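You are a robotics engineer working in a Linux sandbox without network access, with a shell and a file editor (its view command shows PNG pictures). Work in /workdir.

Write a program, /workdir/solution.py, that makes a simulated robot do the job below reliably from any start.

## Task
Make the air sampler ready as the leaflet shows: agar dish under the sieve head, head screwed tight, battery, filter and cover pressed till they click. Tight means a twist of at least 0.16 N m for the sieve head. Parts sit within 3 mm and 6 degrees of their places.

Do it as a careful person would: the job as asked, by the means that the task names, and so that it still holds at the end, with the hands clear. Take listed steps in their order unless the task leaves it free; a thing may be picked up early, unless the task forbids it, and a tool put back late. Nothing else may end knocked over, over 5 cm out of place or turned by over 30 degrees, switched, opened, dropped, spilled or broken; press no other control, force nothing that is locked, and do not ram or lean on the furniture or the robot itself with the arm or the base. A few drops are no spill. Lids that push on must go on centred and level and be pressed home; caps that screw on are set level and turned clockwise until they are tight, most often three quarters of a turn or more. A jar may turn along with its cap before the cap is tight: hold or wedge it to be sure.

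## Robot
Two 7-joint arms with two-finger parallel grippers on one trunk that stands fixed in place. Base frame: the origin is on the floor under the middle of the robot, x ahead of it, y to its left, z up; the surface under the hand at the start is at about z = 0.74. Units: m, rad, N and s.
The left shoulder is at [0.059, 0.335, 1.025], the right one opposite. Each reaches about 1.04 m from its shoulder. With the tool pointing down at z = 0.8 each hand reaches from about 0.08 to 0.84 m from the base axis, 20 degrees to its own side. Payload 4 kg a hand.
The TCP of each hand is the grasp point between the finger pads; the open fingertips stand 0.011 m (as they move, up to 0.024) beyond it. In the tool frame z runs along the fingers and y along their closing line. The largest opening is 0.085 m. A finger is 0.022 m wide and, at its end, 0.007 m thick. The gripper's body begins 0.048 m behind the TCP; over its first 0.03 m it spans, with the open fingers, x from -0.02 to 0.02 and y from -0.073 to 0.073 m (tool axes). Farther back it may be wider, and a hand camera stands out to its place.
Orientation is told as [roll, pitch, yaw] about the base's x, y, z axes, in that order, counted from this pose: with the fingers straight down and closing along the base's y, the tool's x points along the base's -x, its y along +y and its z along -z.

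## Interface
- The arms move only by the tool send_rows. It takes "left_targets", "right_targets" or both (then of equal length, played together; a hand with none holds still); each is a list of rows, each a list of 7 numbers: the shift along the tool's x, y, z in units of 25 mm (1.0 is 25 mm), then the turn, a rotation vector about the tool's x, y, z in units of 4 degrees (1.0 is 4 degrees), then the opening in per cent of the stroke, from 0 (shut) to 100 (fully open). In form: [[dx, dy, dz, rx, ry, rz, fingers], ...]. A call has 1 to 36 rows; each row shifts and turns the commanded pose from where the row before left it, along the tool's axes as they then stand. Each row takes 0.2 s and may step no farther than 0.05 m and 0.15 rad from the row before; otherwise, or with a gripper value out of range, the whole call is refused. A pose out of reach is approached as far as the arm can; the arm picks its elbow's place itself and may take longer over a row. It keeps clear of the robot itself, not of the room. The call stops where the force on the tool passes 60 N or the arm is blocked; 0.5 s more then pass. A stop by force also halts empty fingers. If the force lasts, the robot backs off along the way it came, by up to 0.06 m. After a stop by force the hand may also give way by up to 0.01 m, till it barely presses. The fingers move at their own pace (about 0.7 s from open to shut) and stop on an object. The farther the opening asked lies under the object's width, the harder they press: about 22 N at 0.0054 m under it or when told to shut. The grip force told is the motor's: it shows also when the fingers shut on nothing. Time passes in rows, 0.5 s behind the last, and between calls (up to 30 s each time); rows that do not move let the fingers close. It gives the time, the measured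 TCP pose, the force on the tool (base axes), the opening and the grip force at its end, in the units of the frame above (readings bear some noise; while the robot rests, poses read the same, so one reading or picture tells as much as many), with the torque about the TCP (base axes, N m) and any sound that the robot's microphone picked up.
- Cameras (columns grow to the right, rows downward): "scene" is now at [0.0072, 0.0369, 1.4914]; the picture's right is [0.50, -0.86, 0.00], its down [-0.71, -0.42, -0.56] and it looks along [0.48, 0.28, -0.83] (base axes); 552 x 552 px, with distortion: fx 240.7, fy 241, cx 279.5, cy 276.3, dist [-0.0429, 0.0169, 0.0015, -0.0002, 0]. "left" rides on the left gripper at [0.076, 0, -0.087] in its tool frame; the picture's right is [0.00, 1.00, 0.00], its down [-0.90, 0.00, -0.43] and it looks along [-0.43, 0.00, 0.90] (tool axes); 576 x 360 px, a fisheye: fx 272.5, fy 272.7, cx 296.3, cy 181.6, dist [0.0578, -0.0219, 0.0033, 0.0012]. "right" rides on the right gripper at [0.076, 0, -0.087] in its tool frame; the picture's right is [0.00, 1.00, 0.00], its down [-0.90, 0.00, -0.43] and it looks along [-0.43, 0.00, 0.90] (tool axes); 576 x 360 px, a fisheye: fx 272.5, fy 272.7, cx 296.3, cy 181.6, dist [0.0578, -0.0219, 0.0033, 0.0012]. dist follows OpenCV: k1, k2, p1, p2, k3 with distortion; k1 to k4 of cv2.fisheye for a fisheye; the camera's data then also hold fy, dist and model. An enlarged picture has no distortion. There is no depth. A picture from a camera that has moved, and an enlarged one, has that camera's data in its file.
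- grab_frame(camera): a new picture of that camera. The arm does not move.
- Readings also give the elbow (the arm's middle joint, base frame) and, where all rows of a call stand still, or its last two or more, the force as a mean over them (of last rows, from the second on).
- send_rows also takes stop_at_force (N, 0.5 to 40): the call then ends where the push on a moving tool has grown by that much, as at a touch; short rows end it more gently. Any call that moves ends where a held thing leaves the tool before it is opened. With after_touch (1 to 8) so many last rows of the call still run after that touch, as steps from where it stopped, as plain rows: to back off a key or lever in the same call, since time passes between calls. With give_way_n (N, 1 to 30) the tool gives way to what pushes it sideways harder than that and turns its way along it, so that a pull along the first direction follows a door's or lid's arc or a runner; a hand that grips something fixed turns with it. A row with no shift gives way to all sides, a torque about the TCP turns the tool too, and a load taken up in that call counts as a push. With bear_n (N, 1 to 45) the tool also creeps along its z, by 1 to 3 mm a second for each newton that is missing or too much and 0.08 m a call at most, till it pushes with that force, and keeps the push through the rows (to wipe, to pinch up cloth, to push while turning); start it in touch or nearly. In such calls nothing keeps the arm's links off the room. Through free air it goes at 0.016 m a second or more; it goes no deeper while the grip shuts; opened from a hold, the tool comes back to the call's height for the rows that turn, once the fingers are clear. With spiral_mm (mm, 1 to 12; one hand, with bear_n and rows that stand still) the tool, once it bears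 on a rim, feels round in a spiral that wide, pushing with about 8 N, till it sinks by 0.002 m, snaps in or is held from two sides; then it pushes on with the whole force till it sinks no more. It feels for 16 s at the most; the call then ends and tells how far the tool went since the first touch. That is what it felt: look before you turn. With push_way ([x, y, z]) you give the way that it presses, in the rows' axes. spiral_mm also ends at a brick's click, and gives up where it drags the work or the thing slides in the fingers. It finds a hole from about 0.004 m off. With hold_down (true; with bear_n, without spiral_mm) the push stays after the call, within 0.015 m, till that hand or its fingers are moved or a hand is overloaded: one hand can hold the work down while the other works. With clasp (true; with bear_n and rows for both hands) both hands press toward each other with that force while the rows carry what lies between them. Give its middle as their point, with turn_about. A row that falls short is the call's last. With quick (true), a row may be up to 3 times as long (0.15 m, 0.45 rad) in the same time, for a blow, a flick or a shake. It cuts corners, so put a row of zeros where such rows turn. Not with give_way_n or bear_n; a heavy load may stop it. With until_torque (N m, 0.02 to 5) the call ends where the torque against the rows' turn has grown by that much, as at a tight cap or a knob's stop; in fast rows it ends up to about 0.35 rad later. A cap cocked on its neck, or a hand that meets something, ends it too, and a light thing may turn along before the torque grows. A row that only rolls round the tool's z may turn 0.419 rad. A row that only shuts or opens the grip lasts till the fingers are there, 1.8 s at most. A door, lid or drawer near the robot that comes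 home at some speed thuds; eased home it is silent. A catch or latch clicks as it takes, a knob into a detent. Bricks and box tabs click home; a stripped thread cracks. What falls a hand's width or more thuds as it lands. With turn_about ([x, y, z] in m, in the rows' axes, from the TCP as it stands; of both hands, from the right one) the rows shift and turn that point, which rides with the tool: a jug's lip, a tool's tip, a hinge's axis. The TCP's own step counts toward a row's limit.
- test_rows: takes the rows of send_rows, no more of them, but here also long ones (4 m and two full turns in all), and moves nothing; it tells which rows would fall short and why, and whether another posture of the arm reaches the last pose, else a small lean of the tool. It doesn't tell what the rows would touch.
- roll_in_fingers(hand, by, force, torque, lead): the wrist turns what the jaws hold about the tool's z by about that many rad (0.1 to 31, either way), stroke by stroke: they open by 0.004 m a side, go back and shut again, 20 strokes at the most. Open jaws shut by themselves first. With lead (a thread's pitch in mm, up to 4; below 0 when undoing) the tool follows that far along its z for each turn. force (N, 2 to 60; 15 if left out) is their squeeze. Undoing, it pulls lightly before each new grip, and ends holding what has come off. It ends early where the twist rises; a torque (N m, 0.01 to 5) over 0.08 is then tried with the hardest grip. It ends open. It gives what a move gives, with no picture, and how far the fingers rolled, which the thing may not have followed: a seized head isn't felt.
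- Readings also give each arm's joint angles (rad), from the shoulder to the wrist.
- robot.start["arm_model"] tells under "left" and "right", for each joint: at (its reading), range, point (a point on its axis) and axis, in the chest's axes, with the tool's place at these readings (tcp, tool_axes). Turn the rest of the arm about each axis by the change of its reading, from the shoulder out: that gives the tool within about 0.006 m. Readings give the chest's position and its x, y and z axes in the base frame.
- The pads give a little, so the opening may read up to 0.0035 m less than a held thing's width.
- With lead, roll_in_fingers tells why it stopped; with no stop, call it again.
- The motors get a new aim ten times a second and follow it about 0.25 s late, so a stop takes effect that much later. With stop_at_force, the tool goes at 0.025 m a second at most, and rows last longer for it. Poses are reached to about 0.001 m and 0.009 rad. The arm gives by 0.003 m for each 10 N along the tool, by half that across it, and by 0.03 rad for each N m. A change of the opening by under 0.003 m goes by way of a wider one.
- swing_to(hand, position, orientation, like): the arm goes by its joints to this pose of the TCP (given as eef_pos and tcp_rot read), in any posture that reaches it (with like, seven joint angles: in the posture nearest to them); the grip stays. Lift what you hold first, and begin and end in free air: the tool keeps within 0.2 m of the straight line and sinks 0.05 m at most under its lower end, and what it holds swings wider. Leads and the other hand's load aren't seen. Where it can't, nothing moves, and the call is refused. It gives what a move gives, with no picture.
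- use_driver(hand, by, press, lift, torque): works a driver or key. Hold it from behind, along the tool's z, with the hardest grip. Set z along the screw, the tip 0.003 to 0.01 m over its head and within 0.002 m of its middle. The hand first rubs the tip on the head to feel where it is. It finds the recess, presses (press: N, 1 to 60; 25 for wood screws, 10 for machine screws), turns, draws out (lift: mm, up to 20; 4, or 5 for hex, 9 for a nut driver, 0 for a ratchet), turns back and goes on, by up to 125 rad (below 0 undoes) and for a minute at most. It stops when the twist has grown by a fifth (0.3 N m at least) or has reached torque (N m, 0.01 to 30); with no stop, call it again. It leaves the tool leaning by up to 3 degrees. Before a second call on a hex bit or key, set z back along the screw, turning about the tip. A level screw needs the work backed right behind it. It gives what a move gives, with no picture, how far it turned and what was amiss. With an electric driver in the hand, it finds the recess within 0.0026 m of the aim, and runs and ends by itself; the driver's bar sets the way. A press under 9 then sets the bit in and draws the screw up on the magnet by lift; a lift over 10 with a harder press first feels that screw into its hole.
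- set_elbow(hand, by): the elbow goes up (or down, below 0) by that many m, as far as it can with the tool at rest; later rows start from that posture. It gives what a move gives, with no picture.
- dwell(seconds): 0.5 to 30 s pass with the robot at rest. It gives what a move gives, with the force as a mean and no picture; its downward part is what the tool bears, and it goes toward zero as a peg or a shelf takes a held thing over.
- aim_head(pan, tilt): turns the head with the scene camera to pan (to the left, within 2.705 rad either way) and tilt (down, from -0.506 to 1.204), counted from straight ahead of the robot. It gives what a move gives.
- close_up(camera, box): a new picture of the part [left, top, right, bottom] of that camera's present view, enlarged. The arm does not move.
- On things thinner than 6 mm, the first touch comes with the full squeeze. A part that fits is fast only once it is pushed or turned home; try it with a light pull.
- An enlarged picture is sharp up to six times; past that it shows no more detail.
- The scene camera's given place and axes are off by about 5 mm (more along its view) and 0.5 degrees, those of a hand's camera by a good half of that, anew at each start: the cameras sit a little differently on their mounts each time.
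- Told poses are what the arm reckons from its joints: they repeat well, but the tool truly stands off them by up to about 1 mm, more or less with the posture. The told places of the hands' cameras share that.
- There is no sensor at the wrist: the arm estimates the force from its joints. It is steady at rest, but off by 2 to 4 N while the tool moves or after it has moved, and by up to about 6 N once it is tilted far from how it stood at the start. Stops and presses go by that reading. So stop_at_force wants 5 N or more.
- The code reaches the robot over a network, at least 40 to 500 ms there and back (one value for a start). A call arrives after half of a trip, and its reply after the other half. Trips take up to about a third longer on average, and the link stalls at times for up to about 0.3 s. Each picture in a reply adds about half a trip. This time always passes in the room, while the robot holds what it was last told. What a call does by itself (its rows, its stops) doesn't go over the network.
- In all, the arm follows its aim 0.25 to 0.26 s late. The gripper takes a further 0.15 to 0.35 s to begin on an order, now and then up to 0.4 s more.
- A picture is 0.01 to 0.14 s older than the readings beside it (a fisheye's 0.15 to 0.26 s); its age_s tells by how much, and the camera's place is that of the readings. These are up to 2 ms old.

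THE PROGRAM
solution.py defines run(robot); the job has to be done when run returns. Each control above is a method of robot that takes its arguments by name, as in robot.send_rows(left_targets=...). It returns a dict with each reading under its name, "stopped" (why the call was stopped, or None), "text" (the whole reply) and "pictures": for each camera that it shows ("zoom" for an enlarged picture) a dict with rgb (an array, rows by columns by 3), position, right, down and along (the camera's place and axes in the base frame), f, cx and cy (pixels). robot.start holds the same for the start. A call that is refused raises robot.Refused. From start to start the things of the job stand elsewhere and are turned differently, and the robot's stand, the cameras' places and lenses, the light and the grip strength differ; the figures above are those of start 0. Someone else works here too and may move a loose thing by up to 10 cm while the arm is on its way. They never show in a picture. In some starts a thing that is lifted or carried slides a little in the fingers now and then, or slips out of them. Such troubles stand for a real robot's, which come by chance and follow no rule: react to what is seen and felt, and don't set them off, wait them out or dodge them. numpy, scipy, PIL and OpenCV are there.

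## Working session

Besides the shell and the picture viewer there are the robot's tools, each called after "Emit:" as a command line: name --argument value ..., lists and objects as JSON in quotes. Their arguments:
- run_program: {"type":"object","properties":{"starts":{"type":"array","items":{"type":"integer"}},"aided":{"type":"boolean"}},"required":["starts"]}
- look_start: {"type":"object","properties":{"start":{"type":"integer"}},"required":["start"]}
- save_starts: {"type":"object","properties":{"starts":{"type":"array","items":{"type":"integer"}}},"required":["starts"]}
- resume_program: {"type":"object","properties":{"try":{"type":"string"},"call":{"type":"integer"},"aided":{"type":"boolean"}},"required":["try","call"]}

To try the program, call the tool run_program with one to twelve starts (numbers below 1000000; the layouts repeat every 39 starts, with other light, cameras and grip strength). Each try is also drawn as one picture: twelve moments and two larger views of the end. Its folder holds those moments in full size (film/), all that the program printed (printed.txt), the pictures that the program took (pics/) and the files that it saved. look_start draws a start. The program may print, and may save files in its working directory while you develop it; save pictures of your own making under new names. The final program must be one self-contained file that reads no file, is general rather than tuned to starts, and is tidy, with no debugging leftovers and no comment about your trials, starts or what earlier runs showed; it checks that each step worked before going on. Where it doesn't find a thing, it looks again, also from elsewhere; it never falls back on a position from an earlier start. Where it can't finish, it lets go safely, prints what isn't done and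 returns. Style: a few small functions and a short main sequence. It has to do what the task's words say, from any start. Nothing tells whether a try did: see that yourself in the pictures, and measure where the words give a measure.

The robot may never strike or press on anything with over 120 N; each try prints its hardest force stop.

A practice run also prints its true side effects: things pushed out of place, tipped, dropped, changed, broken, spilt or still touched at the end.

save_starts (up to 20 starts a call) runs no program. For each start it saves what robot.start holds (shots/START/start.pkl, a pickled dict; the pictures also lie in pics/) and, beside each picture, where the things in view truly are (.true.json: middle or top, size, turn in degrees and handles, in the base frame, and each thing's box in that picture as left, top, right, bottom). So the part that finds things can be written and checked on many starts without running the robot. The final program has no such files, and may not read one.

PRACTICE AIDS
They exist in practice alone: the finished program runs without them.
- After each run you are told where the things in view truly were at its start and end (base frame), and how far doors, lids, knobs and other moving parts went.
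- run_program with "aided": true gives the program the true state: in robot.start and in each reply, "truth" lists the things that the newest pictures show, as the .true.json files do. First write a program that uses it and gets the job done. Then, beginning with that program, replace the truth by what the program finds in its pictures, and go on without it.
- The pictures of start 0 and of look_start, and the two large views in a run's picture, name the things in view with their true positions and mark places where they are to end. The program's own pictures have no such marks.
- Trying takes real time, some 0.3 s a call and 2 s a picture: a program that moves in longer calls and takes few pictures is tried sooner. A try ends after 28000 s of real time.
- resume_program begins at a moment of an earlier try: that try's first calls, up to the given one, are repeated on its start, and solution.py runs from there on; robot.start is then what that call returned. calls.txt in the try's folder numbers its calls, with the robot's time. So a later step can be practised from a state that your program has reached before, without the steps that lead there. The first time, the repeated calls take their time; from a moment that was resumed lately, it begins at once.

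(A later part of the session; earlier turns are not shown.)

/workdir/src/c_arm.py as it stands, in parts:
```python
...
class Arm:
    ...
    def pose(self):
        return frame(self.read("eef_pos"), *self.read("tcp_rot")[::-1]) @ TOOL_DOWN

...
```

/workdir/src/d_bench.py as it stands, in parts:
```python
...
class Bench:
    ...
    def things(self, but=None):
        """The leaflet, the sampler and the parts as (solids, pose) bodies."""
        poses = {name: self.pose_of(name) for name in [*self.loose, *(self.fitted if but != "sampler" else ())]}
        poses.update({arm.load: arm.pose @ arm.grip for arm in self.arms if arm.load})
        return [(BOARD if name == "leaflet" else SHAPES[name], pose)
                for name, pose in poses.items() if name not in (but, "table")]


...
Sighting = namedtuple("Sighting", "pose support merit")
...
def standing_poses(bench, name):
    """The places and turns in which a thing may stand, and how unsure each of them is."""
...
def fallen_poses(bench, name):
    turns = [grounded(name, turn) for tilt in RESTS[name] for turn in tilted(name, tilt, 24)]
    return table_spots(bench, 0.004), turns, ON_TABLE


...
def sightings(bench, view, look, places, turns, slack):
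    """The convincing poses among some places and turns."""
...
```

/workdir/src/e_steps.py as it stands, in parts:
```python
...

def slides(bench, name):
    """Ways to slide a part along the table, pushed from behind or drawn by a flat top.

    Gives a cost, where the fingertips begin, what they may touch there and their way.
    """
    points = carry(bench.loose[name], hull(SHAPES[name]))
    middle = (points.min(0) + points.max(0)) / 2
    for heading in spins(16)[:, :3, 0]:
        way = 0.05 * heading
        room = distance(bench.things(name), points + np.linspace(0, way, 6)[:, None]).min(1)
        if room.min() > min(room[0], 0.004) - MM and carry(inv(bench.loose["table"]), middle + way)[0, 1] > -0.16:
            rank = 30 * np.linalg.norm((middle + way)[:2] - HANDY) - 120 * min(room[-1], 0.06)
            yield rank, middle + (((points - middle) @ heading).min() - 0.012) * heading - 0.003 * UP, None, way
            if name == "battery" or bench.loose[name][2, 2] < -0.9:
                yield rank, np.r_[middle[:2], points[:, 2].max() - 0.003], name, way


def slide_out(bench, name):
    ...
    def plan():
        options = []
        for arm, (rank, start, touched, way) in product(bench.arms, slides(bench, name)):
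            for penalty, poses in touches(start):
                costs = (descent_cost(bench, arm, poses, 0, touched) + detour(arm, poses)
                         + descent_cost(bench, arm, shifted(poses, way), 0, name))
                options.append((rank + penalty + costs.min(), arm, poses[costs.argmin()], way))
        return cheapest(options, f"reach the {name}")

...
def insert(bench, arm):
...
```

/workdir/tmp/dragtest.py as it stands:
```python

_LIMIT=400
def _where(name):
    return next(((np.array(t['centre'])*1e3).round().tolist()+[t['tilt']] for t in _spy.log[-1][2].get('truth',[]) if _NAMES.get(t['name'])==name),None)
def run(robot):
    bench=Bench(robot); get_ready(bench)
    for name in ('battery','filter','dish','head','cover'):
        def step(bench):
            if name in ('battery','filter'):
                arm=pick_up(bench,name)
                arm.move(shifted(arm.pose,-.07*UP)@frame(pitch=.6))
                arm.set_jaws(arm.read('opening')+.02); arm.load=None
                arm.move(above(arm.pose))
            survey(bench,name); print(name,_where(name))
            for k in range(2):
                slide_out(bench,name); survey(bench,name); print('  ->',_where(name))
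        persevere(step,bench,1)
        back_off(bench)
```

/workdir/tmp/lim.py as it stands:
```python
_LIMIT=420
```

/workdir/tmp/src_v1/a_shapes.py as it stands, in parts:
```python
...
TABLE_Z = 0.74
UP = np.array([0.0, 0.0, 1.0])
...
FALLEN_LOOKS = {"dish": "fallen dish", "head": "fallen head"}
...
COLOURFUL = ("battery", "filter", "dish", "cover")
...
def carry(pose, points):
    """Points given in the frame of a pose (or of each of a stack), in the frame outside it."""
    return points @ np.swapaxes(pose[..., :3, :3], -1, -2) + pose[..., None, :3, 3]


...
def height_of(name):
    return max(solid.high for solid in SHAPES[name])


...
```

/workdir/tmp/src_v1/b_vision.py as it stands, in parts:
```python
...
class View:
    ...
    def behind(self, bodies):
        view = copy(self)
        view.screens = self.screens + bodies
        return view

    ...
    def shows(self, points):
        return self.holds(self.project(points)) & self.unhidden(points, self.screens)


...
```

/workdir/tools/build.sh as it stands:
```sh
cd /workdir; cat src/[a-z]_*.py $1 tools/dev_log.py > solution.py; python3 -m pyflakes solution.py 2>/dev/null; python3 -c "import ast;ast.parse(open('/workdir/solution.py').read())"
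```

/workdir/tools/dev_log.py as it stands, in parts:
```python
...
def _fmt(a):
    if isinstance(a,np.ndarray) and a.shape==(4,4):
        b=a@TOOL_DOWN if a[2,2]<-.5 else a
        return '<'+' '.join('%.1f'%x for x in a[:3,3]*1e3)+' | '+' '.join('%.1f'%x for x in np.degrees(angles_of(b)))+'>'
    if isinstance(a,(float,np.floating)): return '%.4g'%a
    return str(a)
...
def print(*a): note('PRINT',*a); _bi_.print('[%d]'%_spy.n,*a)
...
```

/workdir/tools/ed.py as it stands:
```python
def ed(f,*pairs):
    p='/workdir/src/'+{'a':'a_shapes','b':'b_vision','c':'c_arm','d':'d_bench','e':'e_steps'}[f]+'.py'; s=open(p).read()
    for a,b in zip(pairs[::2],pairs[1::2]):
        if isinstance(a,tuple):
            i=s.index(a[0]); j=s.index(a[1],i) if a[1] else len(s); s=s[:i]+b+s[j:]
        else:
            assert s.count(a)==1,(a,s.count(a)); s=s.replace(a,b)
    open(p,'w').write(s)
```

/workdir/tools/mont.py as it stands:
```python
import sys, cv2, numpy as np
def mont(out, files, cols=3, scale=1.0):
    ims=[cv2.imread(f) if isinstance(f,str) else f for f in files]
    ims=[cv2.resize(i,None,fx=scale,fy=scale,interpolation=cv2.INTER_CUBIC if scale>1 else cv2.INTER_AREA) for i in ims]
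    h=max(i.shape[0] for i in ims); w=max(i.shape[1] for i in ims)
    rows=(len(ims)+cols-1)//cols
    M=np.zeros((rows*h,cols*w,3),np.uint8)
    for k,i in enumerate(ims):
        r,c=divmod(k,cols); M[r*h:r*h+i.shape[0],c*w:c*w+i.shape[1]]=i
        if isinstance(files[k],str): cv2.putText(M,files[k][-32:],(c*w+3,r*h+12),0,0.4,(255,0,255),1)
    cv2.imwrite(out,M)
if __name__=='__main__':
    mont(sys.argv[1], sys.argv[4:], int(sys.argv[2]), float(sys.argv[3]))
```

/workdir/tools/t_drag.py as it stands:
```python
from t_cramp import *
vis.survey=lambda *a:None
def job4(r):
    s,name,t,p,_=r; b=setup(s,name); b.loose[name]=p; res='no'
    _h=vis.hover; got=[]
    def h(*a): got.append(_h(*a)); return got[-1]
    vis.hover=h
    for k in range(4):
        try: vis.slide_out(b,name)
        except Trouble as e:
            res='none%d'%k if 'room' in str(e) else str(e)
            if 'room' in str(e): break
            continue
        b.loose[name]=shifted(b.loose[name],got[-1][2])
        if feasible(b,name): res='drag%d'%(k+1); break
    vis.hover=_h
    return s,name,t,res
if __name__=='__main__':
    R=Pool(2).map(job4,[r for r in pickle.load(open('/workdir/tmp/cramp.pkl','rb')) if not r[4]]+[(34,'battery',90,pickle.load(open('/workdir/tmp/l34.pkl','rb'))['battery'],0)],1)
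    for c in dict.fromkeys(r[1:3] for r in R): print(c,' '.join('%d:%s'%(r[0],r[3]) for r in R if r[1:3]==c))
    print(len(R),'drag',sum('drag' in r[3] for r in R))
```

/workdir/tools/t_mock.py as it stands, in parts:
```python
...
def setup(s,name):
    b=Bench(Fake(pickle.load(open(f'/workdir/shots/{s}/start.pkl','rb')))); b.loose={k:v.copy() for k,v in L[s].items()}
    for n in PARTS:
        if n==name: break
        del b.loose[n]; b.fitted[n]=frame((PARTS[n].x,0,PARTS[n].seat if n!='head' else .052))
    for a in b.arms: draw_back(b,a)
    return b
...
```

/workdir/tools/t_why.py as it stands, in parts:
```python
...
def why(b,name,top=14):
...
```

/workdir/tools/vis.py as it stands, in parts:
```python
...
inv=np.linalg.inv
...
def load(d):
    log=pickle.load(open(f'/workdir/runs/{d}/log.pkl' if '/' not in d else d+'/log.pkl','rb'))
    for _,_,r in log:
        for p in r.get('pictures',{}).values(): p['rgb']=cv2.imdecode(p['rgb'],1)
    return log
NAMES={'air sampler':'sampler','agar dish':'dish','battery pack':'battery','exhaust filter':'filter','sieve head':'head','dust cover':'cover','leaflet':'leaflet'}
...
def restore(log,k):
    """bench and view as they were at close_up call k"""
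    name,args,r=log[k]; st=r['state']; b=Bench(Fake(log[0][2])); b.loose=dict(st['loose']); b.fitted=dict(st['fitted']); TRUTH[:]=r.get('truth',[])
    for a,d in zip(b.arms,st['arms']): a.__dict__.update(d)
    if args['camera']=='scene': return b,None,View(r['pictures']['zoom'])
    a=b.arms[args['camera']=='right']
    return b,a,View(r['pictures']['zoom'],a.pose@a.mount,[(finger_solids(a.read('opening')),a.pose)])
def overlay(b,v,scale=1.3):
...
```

```bash
cd /workdir && sed -i 's/^def slides(/def ways_out(/; s/product(bench.arms, slides(bench, name))/product(bench.arms, ways_out(bench, name))/' src/e_steps.py && cat > tmp/q.py <<'E'
import sys; sys.path.insert(0,'tools')
from t_cramp import *
from t_why import why
R=[r for r in pickle.load(open('/workdir/tmp/cramp.pkl','rb')) if not r[4]]
for s,name,t,p,_ in R:
    if (s,name,t) in [(21,'battery',90),(37,'battery',90),(8,'filter',90),(36,'filter',90),(25,'dish',0),(22,'head',90),(33,'head',90),(32,'cover',141),(33,'head',180)]:
        b=setup(s,name); b.loose[name]=p; T=inv(b.loose['table'])
        print('==',s,name,t,vis._fmt(T@p),'shoulders',[carry(T,a.shoulder[None])[0,:2] for a in b.arms]); why(b,name,2)
E
python3 tmp/q.py
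```

```text
== 21 battery 90 <-171.7 33.9 11.2 | -164.0 90.0 0.0> shoulders [array([ 0.15, -0.7 ]), array([ 0.61, -0.22])]
left 0.051 <801.3 55.7 765.0 | -30.0 -40.0 0.0> [0.9  0.84 0.71 1.02] [ 1.27 -0.94  0.18 -2.04] filter 0 2.3 [  82.    0. -102.]
left 0.051 <803.5 54.4 766.8 | -30.0 -30.0 0.0> [1.23 1.25 1.28 1.35] [ 1.04 -0.23  0.48 -2.76] filter 0 5.9 [  82.    0. -102.]
== 21 battery 90 <-238.1 26.5 11.2 | -159.0 90.0 0.0> shoulders [array([ 0.15, -0.7 ]), array([ 0.61, -0.22])]
left 0.051 <839.5 108.2 762.8 | -25.0 -50.0 0.0> [0.98 0.92 0.84 0.88] [ 1.34 -2.37  0.25 -0.61] table 0 -1.5 [  82.    0. -102.]
left 0.051 <841.5 107.3 765.0 | -25.0 -40.0 0.0> [0.78 0.71 0.86 1.14] [ 1.16 -0.67  0.22 -2.32] table 0 5.3 [ 8.   36.85 13.72]
== 37 battery 90 <-203.7 -67.2 11.2 | -150.1 90.0 0.0> shoulders [array([ 0.23, -0.7 ]), array([ 0.7 , -0.24])]
left 0.051 <812.3 219.9 765.0 | -15.0 -40.0 0.0> [1.16 1.14 1.03 1.13] [ 1.41 -1.47  0.1  -1.55] filter 0 3.3 [  0.   0. -90.]
left 0.051 <814.8 219.3 766.8 | -15.0 -30.0 0.0> [1.33 1.35 1.38 1.46] [ 1.2  -0.2   0.38 -2.83] table 0 6.9 [ 8.   36.85 13.72]
== 8 filter 90 <-236.4 83.6 15.9 | 171.9 90.0 -63.3> shoulders [array([ 0.14, -0.7 ]), array([ 0.6 , -0.23])]
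left 0.049 <860.0 59.3 770.0 | 10.0 -40.0 0.0> [0.35 0.34 0.35 0.48] [0.81 0.73 0.62 1.99] sampler 0 -2.3 [  82.    0. -102.]
left 0.032 <864.5 76.7 767.9 | -94.0 -33.5 24.2> [0.59 0.59 0.6  0.74] [ 0.67 -0.75  0.78 -1.31] table 0 -3.6 [  8.   -27.45  18.02]
== 8 filter 90 <-294.3 88.4 15.9 | 171.9 90.0 -33.3> shoulders [array([ 0.14, -0.7 ]), array([ 0.6 , -0.23])]
left 0.049 <915.5 102.3 767.7 | -20.0 -50.0 0.0> [1.15 1.11 1.01 1.2 ] [ 0.97 -1.07  0.11 -1.99] table 0 3.5 [  82.    0. -102.]
left 0.032 <920.0 102.6 767.8 | -103.5 7.6 40.4> [0.54 0.53 0.54 0.67] [ 0.71  0.35  0.45 -1.86] table 0 -8.5 [ -8.   -27.45  18.02]
== 8 filter 90 <-213.7 69.9 15.9 | 171.9 90.0 41.7> shoulders [array([ 0.14, -0.7 ]), array([ 0.6 , -0.23])]
left 0.032 <870.6 37.8 766.3 | -164.6 22.5 44.1> [0.41 0.4  0.38 0.46] [ 0.77 -1.04  0.65  0.47] table 0 -10.3 [ -8.   -27.45  18.02]
left 0.032 <870.4 35.9 767.7 | -168.9 25.7 33.7> [0.44 0.44 0.44 0.57] [ 0.76 -0.72  0.59  0.23] leaflet 0 -10.4 [-8.   27.45 18.02]
== 36 filter 90 <-293.6 10.6 15.9 | -143.9 90.0 0.0> shoulders [array([ 0.19, -0.7 ]), array([ 0.65, -0.23])]
left 0.032 <902.6 177.4 769.3 | -95.0 8.6 30.4> [0.78 0.79 0.82 1.09] [ 0.57  0.31  0.77 -1.87] table 0 -5.0 [ -8.   -27.45  18.02]
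left 0.032 <902.6 177.4 769.3 | 85.0 -8.6 -30.4> [0.78 0.79 0.82 1.09] [0.57 0.31 0.77 1.27] table 0 -5.0 [ 8.   27.45 18.02]
== 25 dish 0 <155.5 178.8 0.0 | 134.9 0.0 0.0> shoulders [array([ 0.07, -0.75]), array([ 0.54, -0.29])]
left 0.038 <649.0 -380.4 765.4 | 160.0 54.0 0.0> [1.12 1.08 1.03 1.08] [ 0.38  0.97  0.69 -1.31] leaflet 0 -10.3 [  4.   -45.   -33.65]
left 0.038 <649.0 -380.4 765.4 | -20.0 -54.0 0.0> [1.12 1.08 1.03 1.08] [0.38 0.97 0.69 1.83] leaflet 0 -10.3 [ -4.    45.   -33.65]
== 25 dish 0 <272.7 198.2 0.0 | 134.9 0.0 0.0> shoulders [array([ 0.07, -0.75]), array([ 0.54, -0.29])]
right 0.038 <583.7 -471.9 765.4 | -50.0 -54.0 0.0> [0.75 0.73 0.68 0.49] [2.11 2.1  0.91 0.06] wall 0 -16.0 [-8.   30.5  16.85]
left 0.038 <583.7 -471.9 765.4 | 130.0 54.0 -0.0> [0.93 0.9  0.86 0.9 ] [ 0.49  0.49  0.28 -0.57] wall 0 -16.0 [  8.   -30.5   16.85]
== 22 head 90 <316.3 198.4 27.3 | -144.4 90.0 0.0> shoulders [array([ 0.14, -0.66]), array([ 0.6 , -0.19])]
left 0.032 <521.8 -384.3 780.5 | -10.0 -50.0 0.0> [0.9  0.88 0.87 0.96] [0.51 0.95 0.97 1.6 ] wall 0 -16.6 [ -8.   -27.61  17.96]
right 0.054 <533.3 -365.0 776.6 | -132.7 -32.8 49.9> [0.11 0.09 0.07 0.  ] [ 1.91  1.33  1.04 -0.61] leaflet 0 -17.1 [  82.    0. -102.]
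== 33 head 90 <267.1 164.8 27.3 | 70.0 90.0 0.0> shoulders [array([ 0.23, -0.55]), array([ 0.7 , -0.08])]
left 0.055 <534.2 -208.0 775.4 | 94.6 22.5 -44.1> [0.43 0.39 0.32 0.09] [ 1.53  1.71  0.56 -1.29] table 0 -5.0 [-8.   38.8  12.56]
left 0.055 <534.2 -208.0 775.4 | -85.4 -22.5 44.1> [0.43 0.39 0.32 0.61] [1.53 1.71 0.56 1.86] table 0 -5.0 [  8.   -38.8   12.56]
== 33 head 90 <282.7 159.6 27.3 | 60.0 90.0 0.0> shoulders [array([ 0.23, -0.55]), array([ 0.7 , -0.08])]
right 0.055 <519.5 -211.7 774.8 | -101.6 -37.8 39.2> [0.09 0.08 0.04 0.  ] [ 1.93  1.31  0.95 -0.37] wall 0 -1.9 [-8.   38.8  12.56]
left 0.055 <519.2 -214.3 776.4 | 88.9 25.7 -33.7> [0.61 0.64 0.67 0.47] [ 1.6   1.92  0.27 -1.37] wall 0 -3.3 [  8.   -38.8   12.56]
== 33 head 180 <358.9 181.2 32.2 | 135.0 -0.0 0.0> shoulders [array([ 0.23, -0.55]), array([ 0.7 , -0.08])]
left 0.055 <476.8 -268.3 766.1 | -40.0 -45.0 0.0> [0.82 0.76 0.61 0.58] [1.58 2.19 0.32 0.66] wall 0 0.5 [ -8.   -38.8   12.56]
left 0.055 <476.8 -268.3 766.1 | 140.0 45.0 0.0> [0.83 0.76 0.61 0.58] [ 1.58  2.19  0.32 -2.48] wall 0 0.5 [ 8.   38.8  12.56]
== 33 head 180 <-181.2 -15.6 32.2 | 135.0 -0.0 0.0> shoulders [array([ 0.23, -0.55]), array([ 0.7 , -0.08])]
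left 0.055 <727.4 254.3 766.8 | 80.0 36.0 0.0> [0.79 0.79 0.81 1.03] [ 0.57 -0.59  1.48  2.02] sampler 0 -8.9 [ 4.   42.3   2.06]
left 0.055 <727.4 254.3 766.8 | -100.0 -36.0 0.0> [0.79 0.79 0.81 1.03] [ 0.57 -0.59  1.48 -1.12] sampler 0 -8.9 [ -4.   -42.3    2.06]
== 33 head 180 <264.2 157.8 32.2 | 135.0 -0.0 0.0> shoulders [array([ 0.23, -0.55]), array([ 0.7 , -0.08])]
left 0.055 <525.2 -190.4 766.1 | 0.0 -45.0 0.0> [0.02 0.   0.   0.  ] [1.35 1.22 0.75 1.05] leaflet 0 1.4 [-8.   38.8  12.56]
left 0.055 <525.2 -190.4 766.1 | -180.0 45.0 0.0> [0.28 0.22 0.12 0.  ] [ 1.35  1.22  0.75 -2.09] leaflet 0 1.4 [  8.   -38.8   12.56]
== 32 cover 141 <191.4 184.8 26.6 | -180.0 -39.0 0.0> shoulders [array([ 0.08, -0.35]), array([ 0.74, -0.35])]
left 0.061 <584.1 212.2 777.9 | -24.6 -27.2 45.0> [0.24 0.22 0.18 0.05] [1.88 1.49 0.88 1.35] table 0 -2.7 [  8.   -42.25  10.22]
left 0.061 <582.8 212.6 777.5 | -32.2 -33.3 48.9> [0.48 0.47 0.43 0.29] [2.01 1.78 0.95 1.03] table 0 -3.1 [  8.   -42.25  10.22]
== 32 cover 141 <364.2 182.6 26.6 | -35.0 -39.0 0.0> shoulders [array([ 0.08, -0.35]), array([ 0.74, -0.35])]
right 0.061 <583.8 56.3 778.7 | 24.6 -31.0 -39.5> [0.   0.   0.   0.08] [1.19 1.   1.11 1.76] wall 0 -0.9 [ -8.   -42.25  10.22]
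left 0.061 <586.2 57.1 779.8 | 14.6 -19.1 -35.2> [0.77 0.71 0.58 0.7 ] [ 1.96 -2.13  0.43 -1.53] wall 0 -4.0 [ -48.    0. -125.]
== 32 cover 141 <179.5 191.4 26.6 | 125.0 -39.0 0.0> shoulders [array([ 0.08, -0.35]), array([ 0.74, -0.35])]
right 0.061 <585.3 232.5 777.2 | -73.1 -33.0 47.7> [0.23 0.21 0.19 0.21] [0.87 1.17 1.05 0.3 ] wall 0 -21.2 [-8.   42.25 10.22]
right 0.061 <585.9 233.1 777.9 | -79.6 -27.2 45.0> [0.51 0.5  0.48 0.54] [0.72 1.01 1.13 0.34] wall 0 -25.2 [-8.   42.25 10.22]
```

```bash
cd /workdir && sed -i 's/- 120 \* min(room\[-1\], 0.06)/- 150 * min(room[-1], 0.04)/; s/rank = 30 \* np.linalg/rank = 50 * np.linalg/' src/e_steps.py && cd tools && time python3 t_drag.py
```

```text
('battery', 90) 7:drag1 15:drag1 21:drag1 21:drag2 24:drag1 28:drag1 36:drag1 36:drag1 37:drag2 34:drag1
('filter', 90) 8:drag1 8:none0 8:none0 10:none0 10:drag1 27:drag1 28:drag1 29:drag1 32:drag1 36:none1 38:drag1
('dish', 0) 25:none0 25:none0 33:none0
('dish', 180) 3:drag1 3:drag1 3:drag1 4:none0 21:drag2 25:none0 30:drag1 30:drag1 32:drag1 33:drag1 33:drag1 33:drag1 35:drag1
('head', 90) 22:none0 26:none0 33:none0 33:none0
('head', 180) 5:drag1 22:drag1 33:none0 33:drag1 33:none0
('cover', 141) 10:drag1 32:none0 32:none0 32:none0
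('battery', 0) 4:drag1 4:drag1 12:drag1
('filter', 0) 10:none0 14:none0 28:none0 28:none0
('filter', 180) 6:drag1 7:drag1 7:drag1 11:no 21:drag1 23:drag1 25:drag1 27:drag1 27:drag1 30:drag1 30:drag1 30:drag1 32:drag3 32:drag1 36:none0
72 drag 48
real	1m14.857s
user	2m26.725s
sys	0m0.114s
```

```bash
cd /workdir && sh tools/build.sh tmp/dragtest.py
```

```text
(no output)
```

Emit:
run_program --starts '[0,9,14,20]' --aided true

```text
start 0: the program ran to its end; ended at 374 s after 145 calls; force stops 0; side effects: none; picture: runs/033_start0/film.png
truly, at the start (base frame, m): air sampler middle [0.442, 0.315, 0.772], turned -66.0 degrees; agar dish middle [0.307, 0.207, 0.747], turned 32.0 degrees; battery pack middle [0.495, 0.627, 0.765], turned -16.0 degrees; exhaust filter middle [0.335, 0.548, 0.764], turned 86.0 degrees; sieve head middle [0.306, 0.315, 0.756], turned 169.0 degrees; dust cover middle [0.405, 0.125, 0.753], turned 119.0 degrees; leaflet middle [0.616, 0.342, 0.887], turned -90.0 degrees
truly, at the end (base frame, m): air sampler middle [0.442, 0.315, 0.772], turned -66.0 degrees; agar dish middle [0.31, 0.128, 0.747], turned 45.0 degrees; battery pack middle [0.474, 0.559, 0.751], turned -21.0 degrees; exhaust filter middle [0.363, 0.489, 0.756], turned 31.0 degrees; sieve head middle [0.333, 0.235, 0.756], turned 162.0 degrees; dust cover middle [0.423, 0.09, 0.753], turned 120.0 degrees; leaflet middle [0.616, 0.342, 0.887], turned -90.0 degrees; tin middle [0.178, 0.88, 0.748], turned -90.0 degrees; logger middle [0.108, 0.955, 0.748], turned -6.0 degrees
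truly, parts that move: sample box right lid wing turns from 90 (shut) to 0 (open) degrees: 0 at the start, 0 to 0 on the way, 0 at the end; sample box right back ear turns from 90 (shut) to 0 (open) degrees: 0 at the start, 0 to 0 on the way, 0 at the end
[30] battery [474.0, 657.0, 751.0, 90]
[38]   -> [474.0, 608.0, 751.0, 90]
[46]   -> [474.0, 559.0, 751.0, 90]
[59] filter [366.0, 501.0, 756.0, 90]
[67]   -> [333.0, 471.0, 756.0, 90]
[75]   -> [363.0, 489.0, 756.0, 90]
[78] dish [307.0, 207.0, 747.0, 0]
[89]   -> [308.0, 167.0, 747.0, 0]
[97]   -> [310.0, 128.0, 747.0, 0]
[100] head [306.0, 315.0, 756.0, 0]
[108]   -> [320.0, 276.0, 756.0, 0]
[116]   -> [333.0, 235.0, 756.0, 0]
[127] cover [405.0, 125.0, 753.0, 0]
[135]   -> [414.0, 107.0, 753.0, 0]
[143]   -> [423.0, 90.0, 753.0, 0]

start 9: the program ran to its end; ended at 350 s after 143 calls; force stops 0; side effects: none; picture: runs/033_start9/film.png
truly, at the start (base frame, m): air sampler middle [0.66, 0.126, 0.772], turned 7.0 degrees; agar dish middle [0.553, 0.222, 0.747], turned -87.0 degrees; battery pack middle [0.805, 0.355, 0.765], turned 128.0 degrees; exhaust filter middle [0.761, 0.235, 0.764], turned 180.0 degrees; sieve head middle [0.544, -0.057, 0.756], turned 154.0 degrees; dust cover middle [0.47, 0.005, 0.753], turned -22.0 degrees; leaflet middle [0.759, -0.038, 0.887], turned -135.0 degrees
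truly, at the end (base frame, m): air sampler middle [0.66, 0.126, 0.772], turned 7.0 degrees; agar dish middle [0.565, 0.196, 0.747], turned -76.0 degrees; battery pack middle [0.865, 0.402, 0.762], turned 126.0 degrees; exhaust filter middle [0.686, 0.24, 0.756], turned -75.0 degrees; sieve head middle [0.475, -0.106, 0.756], turned 154.0 degrees; dust cover middle [0.438, 0.011, 0.753], turned -22.0 degrees; leaflet middle [0.759, -0.038, 0.887], turned -135.0 degrees
truly, parts that move: sample box right back ear turns from 90 (shut) to 0 (open) degrees: 0 at the start, 0 to 0 on the way, 0 at the end; sample box right lid wing turns from 90 (shut) to 0 (open) degrees: 0 at the start, 0 to 0 on the way, 0 at the end; sample box right side turns from 90 (shut) to 0 (open) degrees: 0 at the start, 0 to 0 on the way, 0 at the end; sample box right front ear turns from 90 (shut) to 0 (open) degrees: -0 at the start, -0 to -0 on the way, -0 at the end; sample box lid turns from 90 (shut) to 0 (open) degrees: -0 at the start, -0 to -0 on the way, -0 at the end
[30] battery [865.0, 402.0, 762.0, 90]
[38]   -> [865.0, 402.0, 762.0, 90]
[46]   -> [865.0, 402.0, 762.0, 90]
[59] filter [733.0, 225.0, 756.0, 90]
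[67]   -> [724.0, 254.0, 756.0, 90]
[75]   -> [686.0, 240.0, 756.0, 90]
[78] dish [553.0, 222.0, 747.0, 0]
[88]   -> [593.0, 224.0, 747.0, 0]
[96]   -> [565.0, 196.0, 747.0, 0]
[106] head [544.0, -57.0, 756.0, 0]
[114]   -> [513.0, -86.0, 756.0, 0]
[122]   -> [475.0, -106.0, 756.0, 0]
[125] cover [470.0, 5.0, 753.0, 0]
[133]   -> [452.0, -4.0, 753.0, 0]
[141]   -> [438.0, 11.0, 753.0, 0]

start 14: the program ran to its end; ended at 357 s after 141 calls; force stops 0; side effects: none; picture: runs/033_start14/film.png
truly, at the start (base frame, m): air sampler middle [0.319, 0.406, 0.772], turned -91.0 degrees; agar dish middle [0.3, 0.1, 0.747], turned 77.0 degrees; battery pack middle [0.276, 0.579, 0.765], turned 173.0 degrees; exhaust filter middle [0.462, 0.636, 0.764], turned -136.0 degrees; sieve head middle [0.341, 0.229, 0.756], turned -57.0 degrees; dust cover middle [0.433, 0.088, 0.753], turned -111.0 degrees; leaflet middle [0.553, 0.323, 0.887], turned -90.0 degrees
truly, at the end (base frame, m): air sampler middle [0.319, 0.406, 0.772], turned -91.0 degrees; agar dish middle [0.36, 0.044, 0.747], turned 90.0 degrees; battery pack middle [0.386, 0.558, 0.751], turned 171.0 degrees; exhaust filter middle [0.513, 0.599, 0.756], turned -132.0 degrees; sieve head middle [0.353, 0.163, 0.756], turned -64.0 degrees; dust cover middle [0.446, 0.051, 0.753], turned -109.0 degrees; leaflet middle [0.553, 0.323, 0.887], turned -90.0 degrees; tin middle [0.128, 0.83, 0.748], turned -90.0 degrees; logger middle [0.058, 0.905, 0.748], turned -6.0 degrees; desiccant middle [0.198, 0.9, 0.748], turned 7.0 degrees
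truly, parts that move: sample box right back ear turns from 90 (shut) to 0 (open) degrees: 0 at the start, 0 to 0 on the way, 0 at the end; sample box right lid wing turns from 90 (shut) to 0 (open) degrees: 0 at the start, 0 to 0 on the way, 0 at the end; sample box right side turns from 90 (shut) to 0 (open) degrees: 0 at the start, 0 to 0 on the way, 0 at the end
[30] battery [272.0, 576.0, 751.0, 90]
[38]   -> [353.0, 545.0, 751.0, 90]
[46]   -> [386.0, 558.0, 751.0, 90]
[59] filter [513.0, 597.0, 756.0, 90]
[67]   -> [541.0, 620.0, 756.0, 90]
[75]   -> [513.0, 599.0, 756.0, 90]
[85] dish [300.0, 100.0, 747.0, 0]
[93]   -> [330.0, 71.0, 747.0, 0]
[101]   -> [360.0, 44.0, 747.0, 0]
[104] head [341.0, 229.0, 756.0, 0]
[112]   -> [371.0, 200.0, 756.0, 0]
[120]   -> [353.0, 163.0, 756.0, 0]
[123] cover [433.0, 88.0, 753.0, 0]
[131]   -> [440.0, 70.0, 753.0, 0]
[139]   -> [446.0, 51.0, 753.0, 0]

start 20: the program ran to its end; ended at 492 s after 174 calls; force stops 0; side effects: none; picture: runs/033_start20/film.png
truly, at the start (base frame, m): air sampler middle [0.563, -0.039, 0.772], turned 123.0 degrees; agar dish middle [0.487, -0.148, 0.747], turned 150.0 degrees; battery pack middle [0.746, 0.179, 0.765], turned -175.0 degrees; exhaust filter middle [0.65, 0.103, 0.764], turned -95.0 degrees; sieve head middle [0.713, 0.03, 0.756], turned -87.0 degrees; dust cover middle [0.458, -0.243, 0.753], turned 91.0 degrees; leaflet middle [0.717, -0.154, 0.887], turned -135.0 degrees
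truly, at the end (base frame, m): air sampler middle [0.563, -0.039, 0.772], turned 123.0 degrees; agar dish middle [0.448, -0.081, 0.747], turned 150.0 degrees; battery pack middle [0.651, 0.178, 0.751], turned -180.0 degrees; exhaust filter middle [0.587, 0.097, 0.756], turned 31.0 degrees; sieve head middle [0.682, 0.066, 0.756], turned -73.0 degrees; dust cover middle [0.461, -0.204, 0.753], turned 87.0 degrees; leaflet middle [0.717, -0.154, 0.887], turned -135.0 degrees
[33] battery [750.0, 178.0, 751.0, 90]
[41]   -> [700.0, 177.0, 751.0, 90]
[49]   -> [651.0, 178.0, 751.0, 90]
[62] filter [657.0, 99.0, 756.0, 90]
[77]   -> [606.0, 62.0, 756.0, 90]
[85]   -> [587.0, 97.0, 756.0, 90]
[95] dish [487.0, -148.0, 747.0, 0]
[103]   -> [475.0, -109.0, 747.0, 0]
[111]   -> [448.0, -81.0, 747.0, 0]
[121] head [713.0, 29.0, 756.0, 0]
[137]   -> [669.0, 27.0, 756.0, 0]
[145]   -> [682.0, 66.0, 756.0, 0]
[156] cover [458.0, -243.0, 753.0, 0]
[164]   -> [461.0, -223.0, 753.0, 0]
[172]   -> [461.0, -204.0, 753.0, 0]
```

```bash
cd /workdir && for s in 9 14 20; do echo == $s; grep -E "plan reach|drag|PRINT|\.\. " runs/033_start$s/notes.txt | cut -c1-170 | awk '/plan reach/{l=$0;next} /drag down/{print l} {print}' | sed -n 1,16p; done
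```

```text
== 9
[30 64] PRINT battery [865.0, 402.0, 762.0, 90]
[32 70] plan reach the battery 21.44 left <859.6 399.5 813.9 | -165.0 32.0 0.0> [-0.04 -0.04  0.  ]
[34 78] drag down [-1.76  0.29 -0.29] [ 0.4 -1.7  1.5]
[35 81] dragged [-34.46 -35.71  -0.09] [-0.1 -0.8  1.4]
[38 83] PRINT   -> [865.0, 402.0, 762.0, 90]
[40 88] plan reach the battery 21.42 left <859.6 398.9 813.9 | -165.0 32.0 0.0> [-0.04 -0.04  0.  ]
[42 97] drag down [-0.68  0.07 -0.99] [ 0.4 -0.9  1.6]
[43 100] dragged [-35.18 -34.73   0.41] [-0.3 -1.3  1.2]
[46 102] PRINT   -> [865.0, 402.0, 762.0, 90]
[59 127] PRINT filter [733.0, 225.0, 756.0, 90]
[61 134] plan reach the filter 12.15 left <768.7 206.9 779.3 | 135.0 15.0 0.0> [-0.05  0.02  0.  ]
[63 144] drag down [ 0.18 -0.61 -1.87] [-0.6 -0.3  2.3]
[64 147] dragged [-46.02  20.59   1.23] [ 0.2 -1.3  2. ]
[67 148] PRINT   -> [724.0, 254.0, 756.0, 90]
[69 155] plan reach the filter 11.32 left <765.2 268.7 778.7 | -165.0 8.0 0.0> [-0.05 -0.02  0.  ]
[71 168] drag down [-1.57  0.85 -1.37] [ 0.4 -0.1  2. ]
== 14
[30 59] PRINT battery [272.0, 576.0, 751.0, 90]
[32 65] plan reach the battery 23.6 left <272.3 576.2 784.0 | 150.0 0.0 0.0> [0.05 0.   0.  ]
[34 76] drag down [0.41 0.65 1.17] [ 0.6 -0.6  1.5]
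[35 79] dragged [49.51 -0.85 -0.03] [-0.3  0.   0.6]
[38 80] PRINT   -> [353.0, 545.0, 751.0, 90]
[40 87] plan reach the battery 22.29 left <353.8 544.4 784.0 | 150.0 0.0 0.0> [0.05 0.02 0.  ]
[42 98] drag down [-0.05  0.84  1.39] [-1.3 -0.5  4.1]
[43 101] dragged [45.25 18.94  1.49] [-3.4  0.1  4.4]
[46 102] PRINT   -> [386.0, 558.0, 751.0, 90]
[59 125] PRINT filter [513.0, 597.0, 756.0, 90]
[61 134] plan reach the filter 26.07 left <475.8 591.3 779.3 | -90.0 -15.0 0.0> [0.05 0.   0.  ]
[63 146] drag down [ 0.83 -2.   -0.86] [ 0.3 -1.5  1.7]
[64 149] dragged [49.93  0.9  -0.26] [-0.8 -0.3 -0.1]
[67 151] PRINT   -> [541.0, 620.0, 756.0, 90]
[69 162] plan reach the filter 25.98 left <576.8 631.8 779.4 | -15.0 -22.0 0.0> [-0.05 -0.02  0.  ]
[71 173] drag down [ 0.07  0.45 -0.66] [-1.1 -0.3  0.7]
== 20
[33 78] PRINT battery [750.0, 178.0, 751.0, 90]
[35 86] plan reach the battery 9.879 left <752.8 177.6 785.8 | 165.0 15.0 0.0> [-0.05  0.    0.  ]
[37 97] drag down [0.37 0.22 2.19] [-1.6  0.7  4.4]
[38 100] dragged [-48.73  -0.48   2.39] [2.5 0.1 3.6]
[41 102] PRINT   -> [700.0, 177.0, 751.0, 90]
[43 111] plan reach the battery 7.859 left <699.4 177.8 784.0 | 150.0 0.0 0.0> [-0.05  0.    0.  ]
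[45 124] drag down [0.6  0.01 2.06] [-0.9 -0.2  1.9]
[46 127] dragged [-49.2    0.61   1.96] [0.4 0.9 4.5]
[49 129] PRINT   -> [651.0, 178.0, 751.0, 90]
[62 156] PRINT filter [657.0, 99.0, 756.0, 90]
[64 162] plan reach the filter 3.83 left <694.8 113.2 778.7 | -150.0 8.0 0.0> [-0.05 -0.02  0.  ]
[66 175] drag down [ 0.98 -0.46  0.61] [0.3 0.6 0. ]
[67 178] dragged [-47.02 -18.36   0.41] [ 0.   1.6 -0.8]
[77 204] PRINT   -> [606.0, 62.0, 756.0, 90]
[79 217] plan reach the filter 4.067 left <626.8 22.5 778.7 | 120.0 8.0 0.0> [-0.02  0.05  0.  ]
[81 228] drag down [0.2  0.86 0.5 ] [ 1.2  0.4 -1. ]
```

```bash
cd /workdir && grep -E "^\[(30|32|38|40) " runs/033_start9/notes.txt | grep -E "battery" | cut -c1-170; python3 - <<'E'
import sys; sys.path.insert(0,'tools')
from vis import *
log=load('033_start14')
for k in range(30,39): print(k,log[k][0],[(t['centre'],t['tilt']) for t in log[k][2].get('truth',[]) if 'battery' in t['name']])
log=load('033_start9'); ims=[]
for k in (30,32,38):
    b,a,v=restore(log,k); ims.append(overlay(b,v,1.0))
mont('tmp/o.png',ims,3,1)
E
```

```text
[30 64]   sighting battery 0.885 0.8475 <865.3 401.7 740.1 | 126.0 0.0 -0.0> MISS [ 0.3 -0.3  3.4] tilt 90
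[30 64]   sighting battery 0.9234 0.8118 <862.6 399.8 790.8 | 125.9 -0.0 -0.0> MISS [-2.4 -2.2  3.4] tilt 90
[30 64]   sighting battery 0.8149 0.9659 <844.9 387.1 762.3 | 125.9 -0.0 90.0> MISS [ 0.5 -0.   0.3] tilt 90
[30 64]   sighting battery 0.806 0.75 <886.1 416.9 762.3 | -54.1 0.0 90.0> MISS [0.6 0.1 0.3] tilt 90
[30 64]   seat battery 0 <0.0 0.0 0.0 | 0.0 0.0 -0.0> MISS [-272.9 -285.    51.4] tilt 90
[30 64] PRINT battery [865.0, 402.0, 762.0, 90]
[30 64] plan reach the battery 21.59 left <860.9 400.6 813.9 | -165.0 32.0 0.0> [-0.04 -0.04  0.  ]
[32 70]   local battery 1 <863.9 400.7 740.1 | 126.1 0.0 -0.0> MISS [-1.1 -1.3  3.4] tilt 90
[32 70] plan reach the battery 21.44 left <859.6 399.5 813.9 | -165.0 32.0 0.0> [-0.04 -0.04  0.  ]
[38 83]   local battery 0.8983 <862.8 399.5 740.1 | 126.2 -0.0 -0.0> MISS [-2.2 -2.6  3.4] tilt 90
[38 83] plan reach the battery 21.36 left <858.5 398.3 813.9 | -165.0 32.0 0.0> [-0.04 -0.04  0.  ]
[40 88]   local battery 1 <863.9 400.1 740.1 | 126.1 -0.0 -0.0> MISS [-1.1 -1.9  3.4] tilt 90
[40 88] plan reach the battery 21.42 left <859.6 398.9 813.9 | -165.0 32.0 0.0> [-0.04 -0.04  0.  ]
30 close_up [([0.272, 0.576, 0.751], 90)]
31 send_rows [([0.272, 0.576, 0.751], 90)]
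32 close_up [([0.272, 0.576, 0.751], 90)]
33 send_rows [([0.272, 0.576, 0.751], 90)]
34 send_rows [([0.338, 0.551, 0.751], 90)]
35 send_rows [([0.353, 0.545, 0.751], 90)]
36 send_rows [([0.353, 0.545, 0.751], 90)]
37 close_up [([0.353, 0.545, 0.751], 90)]
38 close_up [([0.353, 0.545, 0.751], 90)]
```

View /workdir/tmp/o.png

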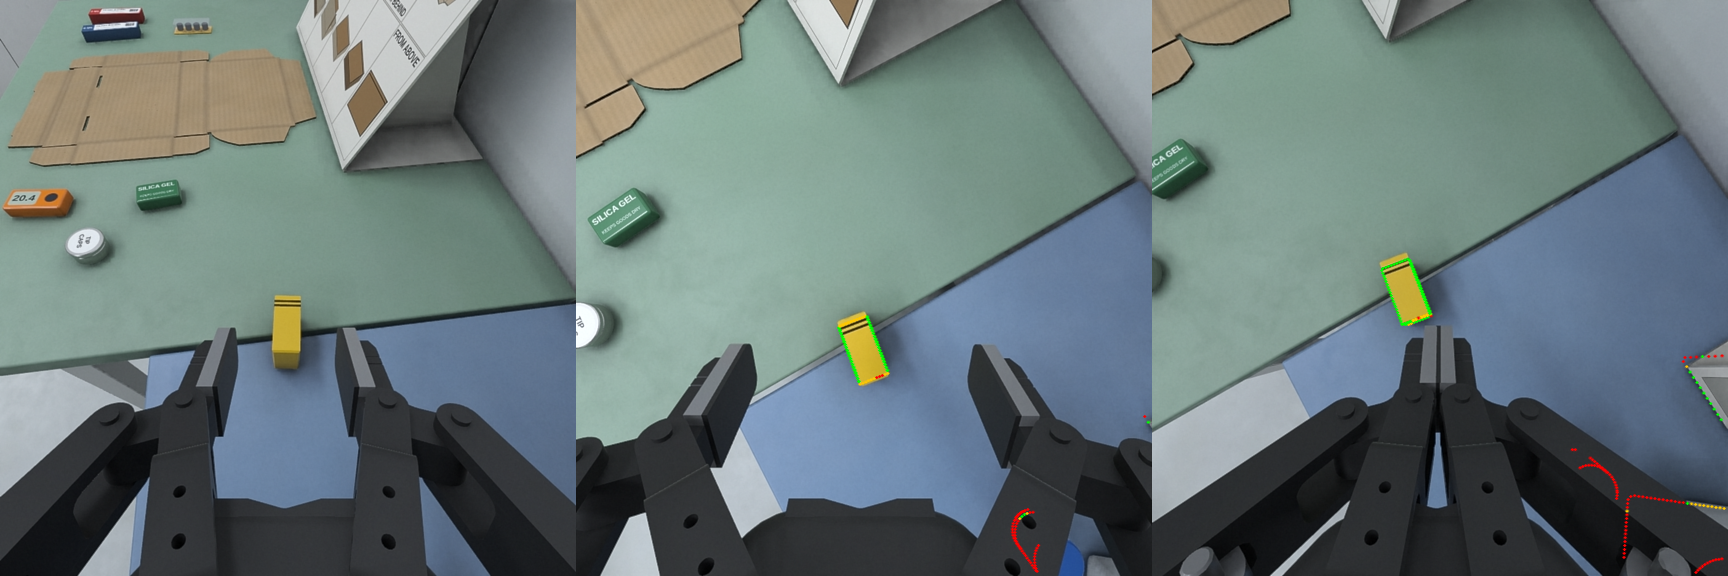

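```bash
cd /workdir && cat > tools/t_merit.py <<'E'
import sys,time; sys.path.insert(0,'/workdir/tools')
import os,warnings; os.environ['OMP_NUM_THREADS']='1'; os.environ['OPENBLAS_NUM_THREADS']='1'; warnings.simplefilter('ignore')
import vis; from vis import *
from multiprocessing import Pool
cv2.setNumThreads(1); vis.note=lambda *a:None
def job(d):
    log=load(d); out=[]
    for k,(n,a,r) in enumerate(log):
        if n!='close_up' or 'state' not in r or 'leaflet' not in r['state']['loose'] or a['camera']=='scene': continue
        T={NAMES.get(t['name']):t for t in r.get('truth',[])}; st=r['state']
        names=[x for x in COLOURFUL if x in T and x not in st['fitted'] and x not in [q['load'] for q in st['arms']] and T[x]['centre'][2]<.77 and (T[x]['tilt']>30 or (k+len(x))%6==0 or x=='battery' and k%2)]
        if not names: continue
        b,arm,v=restore(log,k)
        for name in names:
            t=T[name]; w=v.behind(b.things(name)); h=height_of(name)/2
            if not w.shows(np.array(t['centre'])): continue
            S=[]
            for look,P in ((name,standing_poses(b,name)),(FALLEN_LOOKS.get(name,name),fallen_poses(b,name))):
                for p,su,m in sightings(b,w,look,*P):
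                    ok=np.linalg.norm(p[:3,3]+h*p[:3,2]-t['centre'])<.008 and abs(np.degrees(np.arccos(p[2,2].clip(-1,1)))-t['tilt'])<15
                    S.append((ok,m-su-.05*p[2,2],su,p[2,2]))
            out.append((d,k,name,t['tilt'],np.array(S)))
    return out
if __name__=='__main__':
    D=[os.path.dirname(f) for f in sorted(glob.glob('/workdir/runs/*/log.pkl')) if f[14:17]>='021']
    R=sum(Pool(2).map(job,D,1),[]); pickle.dump(R,open('/workdir/tmp/merit.pkl','wb')); print(len(D),len(R))
E
time timeout 570 python3 tools/t_merit.py
```

```text
68 790
real	5m11.474s
user	10m9.023s
sys	0m2.204s
```

```bash
cd /workdir && python3 - <<'E'
import pickle,numpy as np
R=[r for r in pickle.load(open('tmp/merit.pkl','rb')) if len(r[4]) and r[4][:,0].any()]
print(len(R))
for ws in (1,.7,.5,.3,0):
  for wz in (.05,.025):
    bad=[r for r in R if not r[4][(r[4][:,1:]@[ws,1,wz]).argmax(),0]]
    print(ws,wz,len(bad),' '.join(f"{r[0][14:].replace('_start','_')}:{r[1]}{r[2][0]}{r[3]}" for r in bad))
E
```

```text
678
1 0.05 10 021_17:73b0 033_20:40b90 033_20:41b90 033_9:30b90 033_9:32b90 033_9:37b90 033_9:38b90 033_9:40b90 033_9:45b90 033_9:46b90
1 0.025 10 021_17:73b0 025_48:31b0 033_20:40b90 033_20:41b90 033_9:32b90 033_9:37b90 033_9:38b90 033_9:40b90 033_9:45b90 033_9:46b90
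0.7 0.05 6 033_9:32b90 033_9:37b90 033_9:38b90 033_9:40b90 033_9:45b90 033_9:46b90
0.7 0.025 9 021_17:73b0 025_48:31b0 033_20:40b90 033_9:32b90 033_9:37b90 033_9:38b90 033_9:40b90 033_9:45b90 033_9:46b90
0.5 0.05 6 033_9:32b90 033_9:37b90 033_9:38b90 033_9:40b90 033_9:45b90 033_9:46b90
0.5 0.025 6 033_9:32b90 033_9:37b90 033_9:38b90 033_9:40b90 033_9:45b90 033_9:46b90
0.3 0.05 5 033_9:32b90 033_9:37b90 033_9:40b90 033_9:45b90 033_9:46b90
0.3 0.025 6 033_9:32b90 033_9:37b90 033_9:38b90 033_9:40b90 033_9:45b90 033_9:46b90
0 0.05 8 021_40:354f90 021_40:414f90 024_43:19b0 033_14:112b90 033_9:32b90 033_9:40b90 033_9:45b90 033_9:46b90
0 0.025 7 021_40:354f90 021_40:414f90 024_43:19b0 033_9:32b90 033_9:40b90 033_9:45b90 033_9:46b90
```

```bash
cd /workdir && sed "s/for x in COLOURFUL if/for x in ['head'] if/; s/merit.pkl/merit_head.pkl/; s/>='021'/>='016'/" tools/t_merit.py > tmp/t_merit_head.py && time timeout 570 python3 tmp/t_merit_head.py && python3 - <<'E'
import pickle,numpy as np
R=[r for r in pickle.load(open('tmp/merit_head.pkl','rb')) if len(r[4]) and r[4][:,0].any()]
print(len(R),sum(r[3]>30 for r in R))
for ws in (1,.7,.5,.3,0):
  for wz in (.05,):
    bad=[r for r in R if not r[4][(r[4][:,1:]@[ws,1,wz]).argmax(),0]]
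    print(ws,wz,len(bad),' '.join(f"{r[0][14:].replace('_start','_')}:{r[1]}{r[2][0]}{r[3]}" for r in bad))
E
```

```text
77 204
116 18
1 0.05 1 017_17:144h180
0.7 0.05 0 
0.5 0.05 0 
0.3 0.05 0 
0 0.05 0 
real	3m2.505s
user	5m49.687s
sys	0m5.268s
```

```bash
cd /workdir && python3 - <<'E'
import sys; sys.path.insert(0,'tools')
from ed import ed
ed('d','score + support + 0.05 * pose[2, 2])','COLOUR_WEIGHT * score + support + 0.05 * pose[2, 2])',
'Sighting(pose, support, score + support)','Sighting(pose, support, COLOUR_WEIGHT * score + support)',
'# The least colour score and edge','COLOUR_WEIGHT = 0.6     # of the colour score, beside the edge support, in a merit\n# The least colour score and edge')
ed('e','''            yield rank, middle + (((points - middle) @ heading).min() - 0.012) * heading - 0.003 * UP, None, way
''','''            behind = middle + (((points - middle) @ heading).min() - 0.012) * heading
            yield rank, np.r_[behind[:2], TABLE_Z + 0.006], None, way
''')
E
sed -n '/^def ways_out/,/^def insert/p; /^def press_home/,/^def twist/p' src/e_steps.py; (cd tools; python3 t_drag.py | tail -1); sh tools/build.sh tmp/lim.py
```

```text
def ways_out(bench, name):
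    """Ways to slide a part along the table, pushed from behind or drawn by a flat top.

    Gives a cost, where the fingertips begin, what they may touch there and their way.
    """
    points = carry(bench.loose[name], hull(SHAPES[name]))
    middle = (points.min(0) + points.max(0)) / 2
    for heading in spins(16)[:, :3, 0]:
        way = 0.05 * heading
        room = distance(bench.things(name), points + np.linspace(0, way, 6)[:, None]).min(1)
        if room.min() > min(room[0], 0.004) - MM and carry(inv(bench.loose["table"]), middle + way)[0, 1] > -0.16:
            rank = 50 * np.linalg.norm((middle + way)[:2] - HANDY) - 150 * min(room[-1], 0.04)
            behind = middle + (((points - middle) @ heading).min() - 0.012) * heading
            yield rank, np.r_[behind[:2], TABLE_Z + 0.006], None, way
            if name == "battery" or bench.loose[name][2, 2] < -0.9:
                yield rank, np.r_[middle[:2], points[:, 2].max() - 0.003], name, way


def slide_out(bench, name):
    """Slides a part that no hand has room to take toward the open, with shut fingers."""
    def plan():
        options = []
        for arm, (rank, start, touched, way) in product(bench.arms, ways_out(bench, name)):
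            for penalty, poses in touches(start):
                costs = (descent_cost(bench, arm, poses, 0, touched) + detour(arm, poses)
                         + descent_cost(bench, arm, shifted(poses, way), 0, name))
                options.append((rank + penalty + costs.min(), arm, poses[costs.argmin()], way))
        return cheapest(options, f"reach the {name}")

    arm, pose, way = hover(bench, name, plan)
    arm.set_jaws(0)
    if not arm.feel(pose, 20):
        note("drag down", (arm.pose - pose)[:3, 3] * 1e3, arm.read("force"))
        arm.feel(shifted(pose, way), 15)
    note("dragged", (arm.pose - pose)[:3, 3] * 1e3, arm.read("force"))
    arm.move(above(arm.pose))
    survey(bench, name)


def fetch(bench, name):
    """Gets a part into a hand that can put it in; a fallen or far one is set down and taken anew."""
    for _ in range(5):
        try:
            arm = pick_up(bench, name)
        except NoRoom:
            slide_out(bench, name)
            continue
        if np.isfinite(placing(bench, arm)[0]):
            return arm
        set_down(bench, arm)
    raise Trouble(f"no hand can hold the {name} so that it goes in")


def insert(bench, arm):
def press_home(bench, name):
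    """Presses on a part with shut fingers if it has not clicked yet."""
    def plan():
        options = []
        for arm, (penalty, poses) in product(bench.arms, touches(bench.seat(name)[:3, 3] + height_of(name) * UP)):
            awkward, pose = easiest(bench, arm, poses, 0, name)
            options.append((awkward + penalty, arm, pose))
        return cheapest(options, f"press the {name}")

    arm, pose = hover(bench, "sampler", plan)
    arm.set_jaws(0)
    arm.heard = ""
    arm.feel(shifted(pose, -0.012 * UP), 32)
    note("top press", (arm.pose - pose)[:3, 3] * 1e3, arm.read("force"))
    arm.move(above(pose))
    if "snap" in arm.heard:
        bench.secured.add(name)
    arm.set_jaws(STROKE)
    inspect(bench, arm, name)
    if name not in bench.secured:
        raise Trouble(f"the {name} did not click")


def twist_head(bench, arm, hold, angle, gently):
72 drag 44
```

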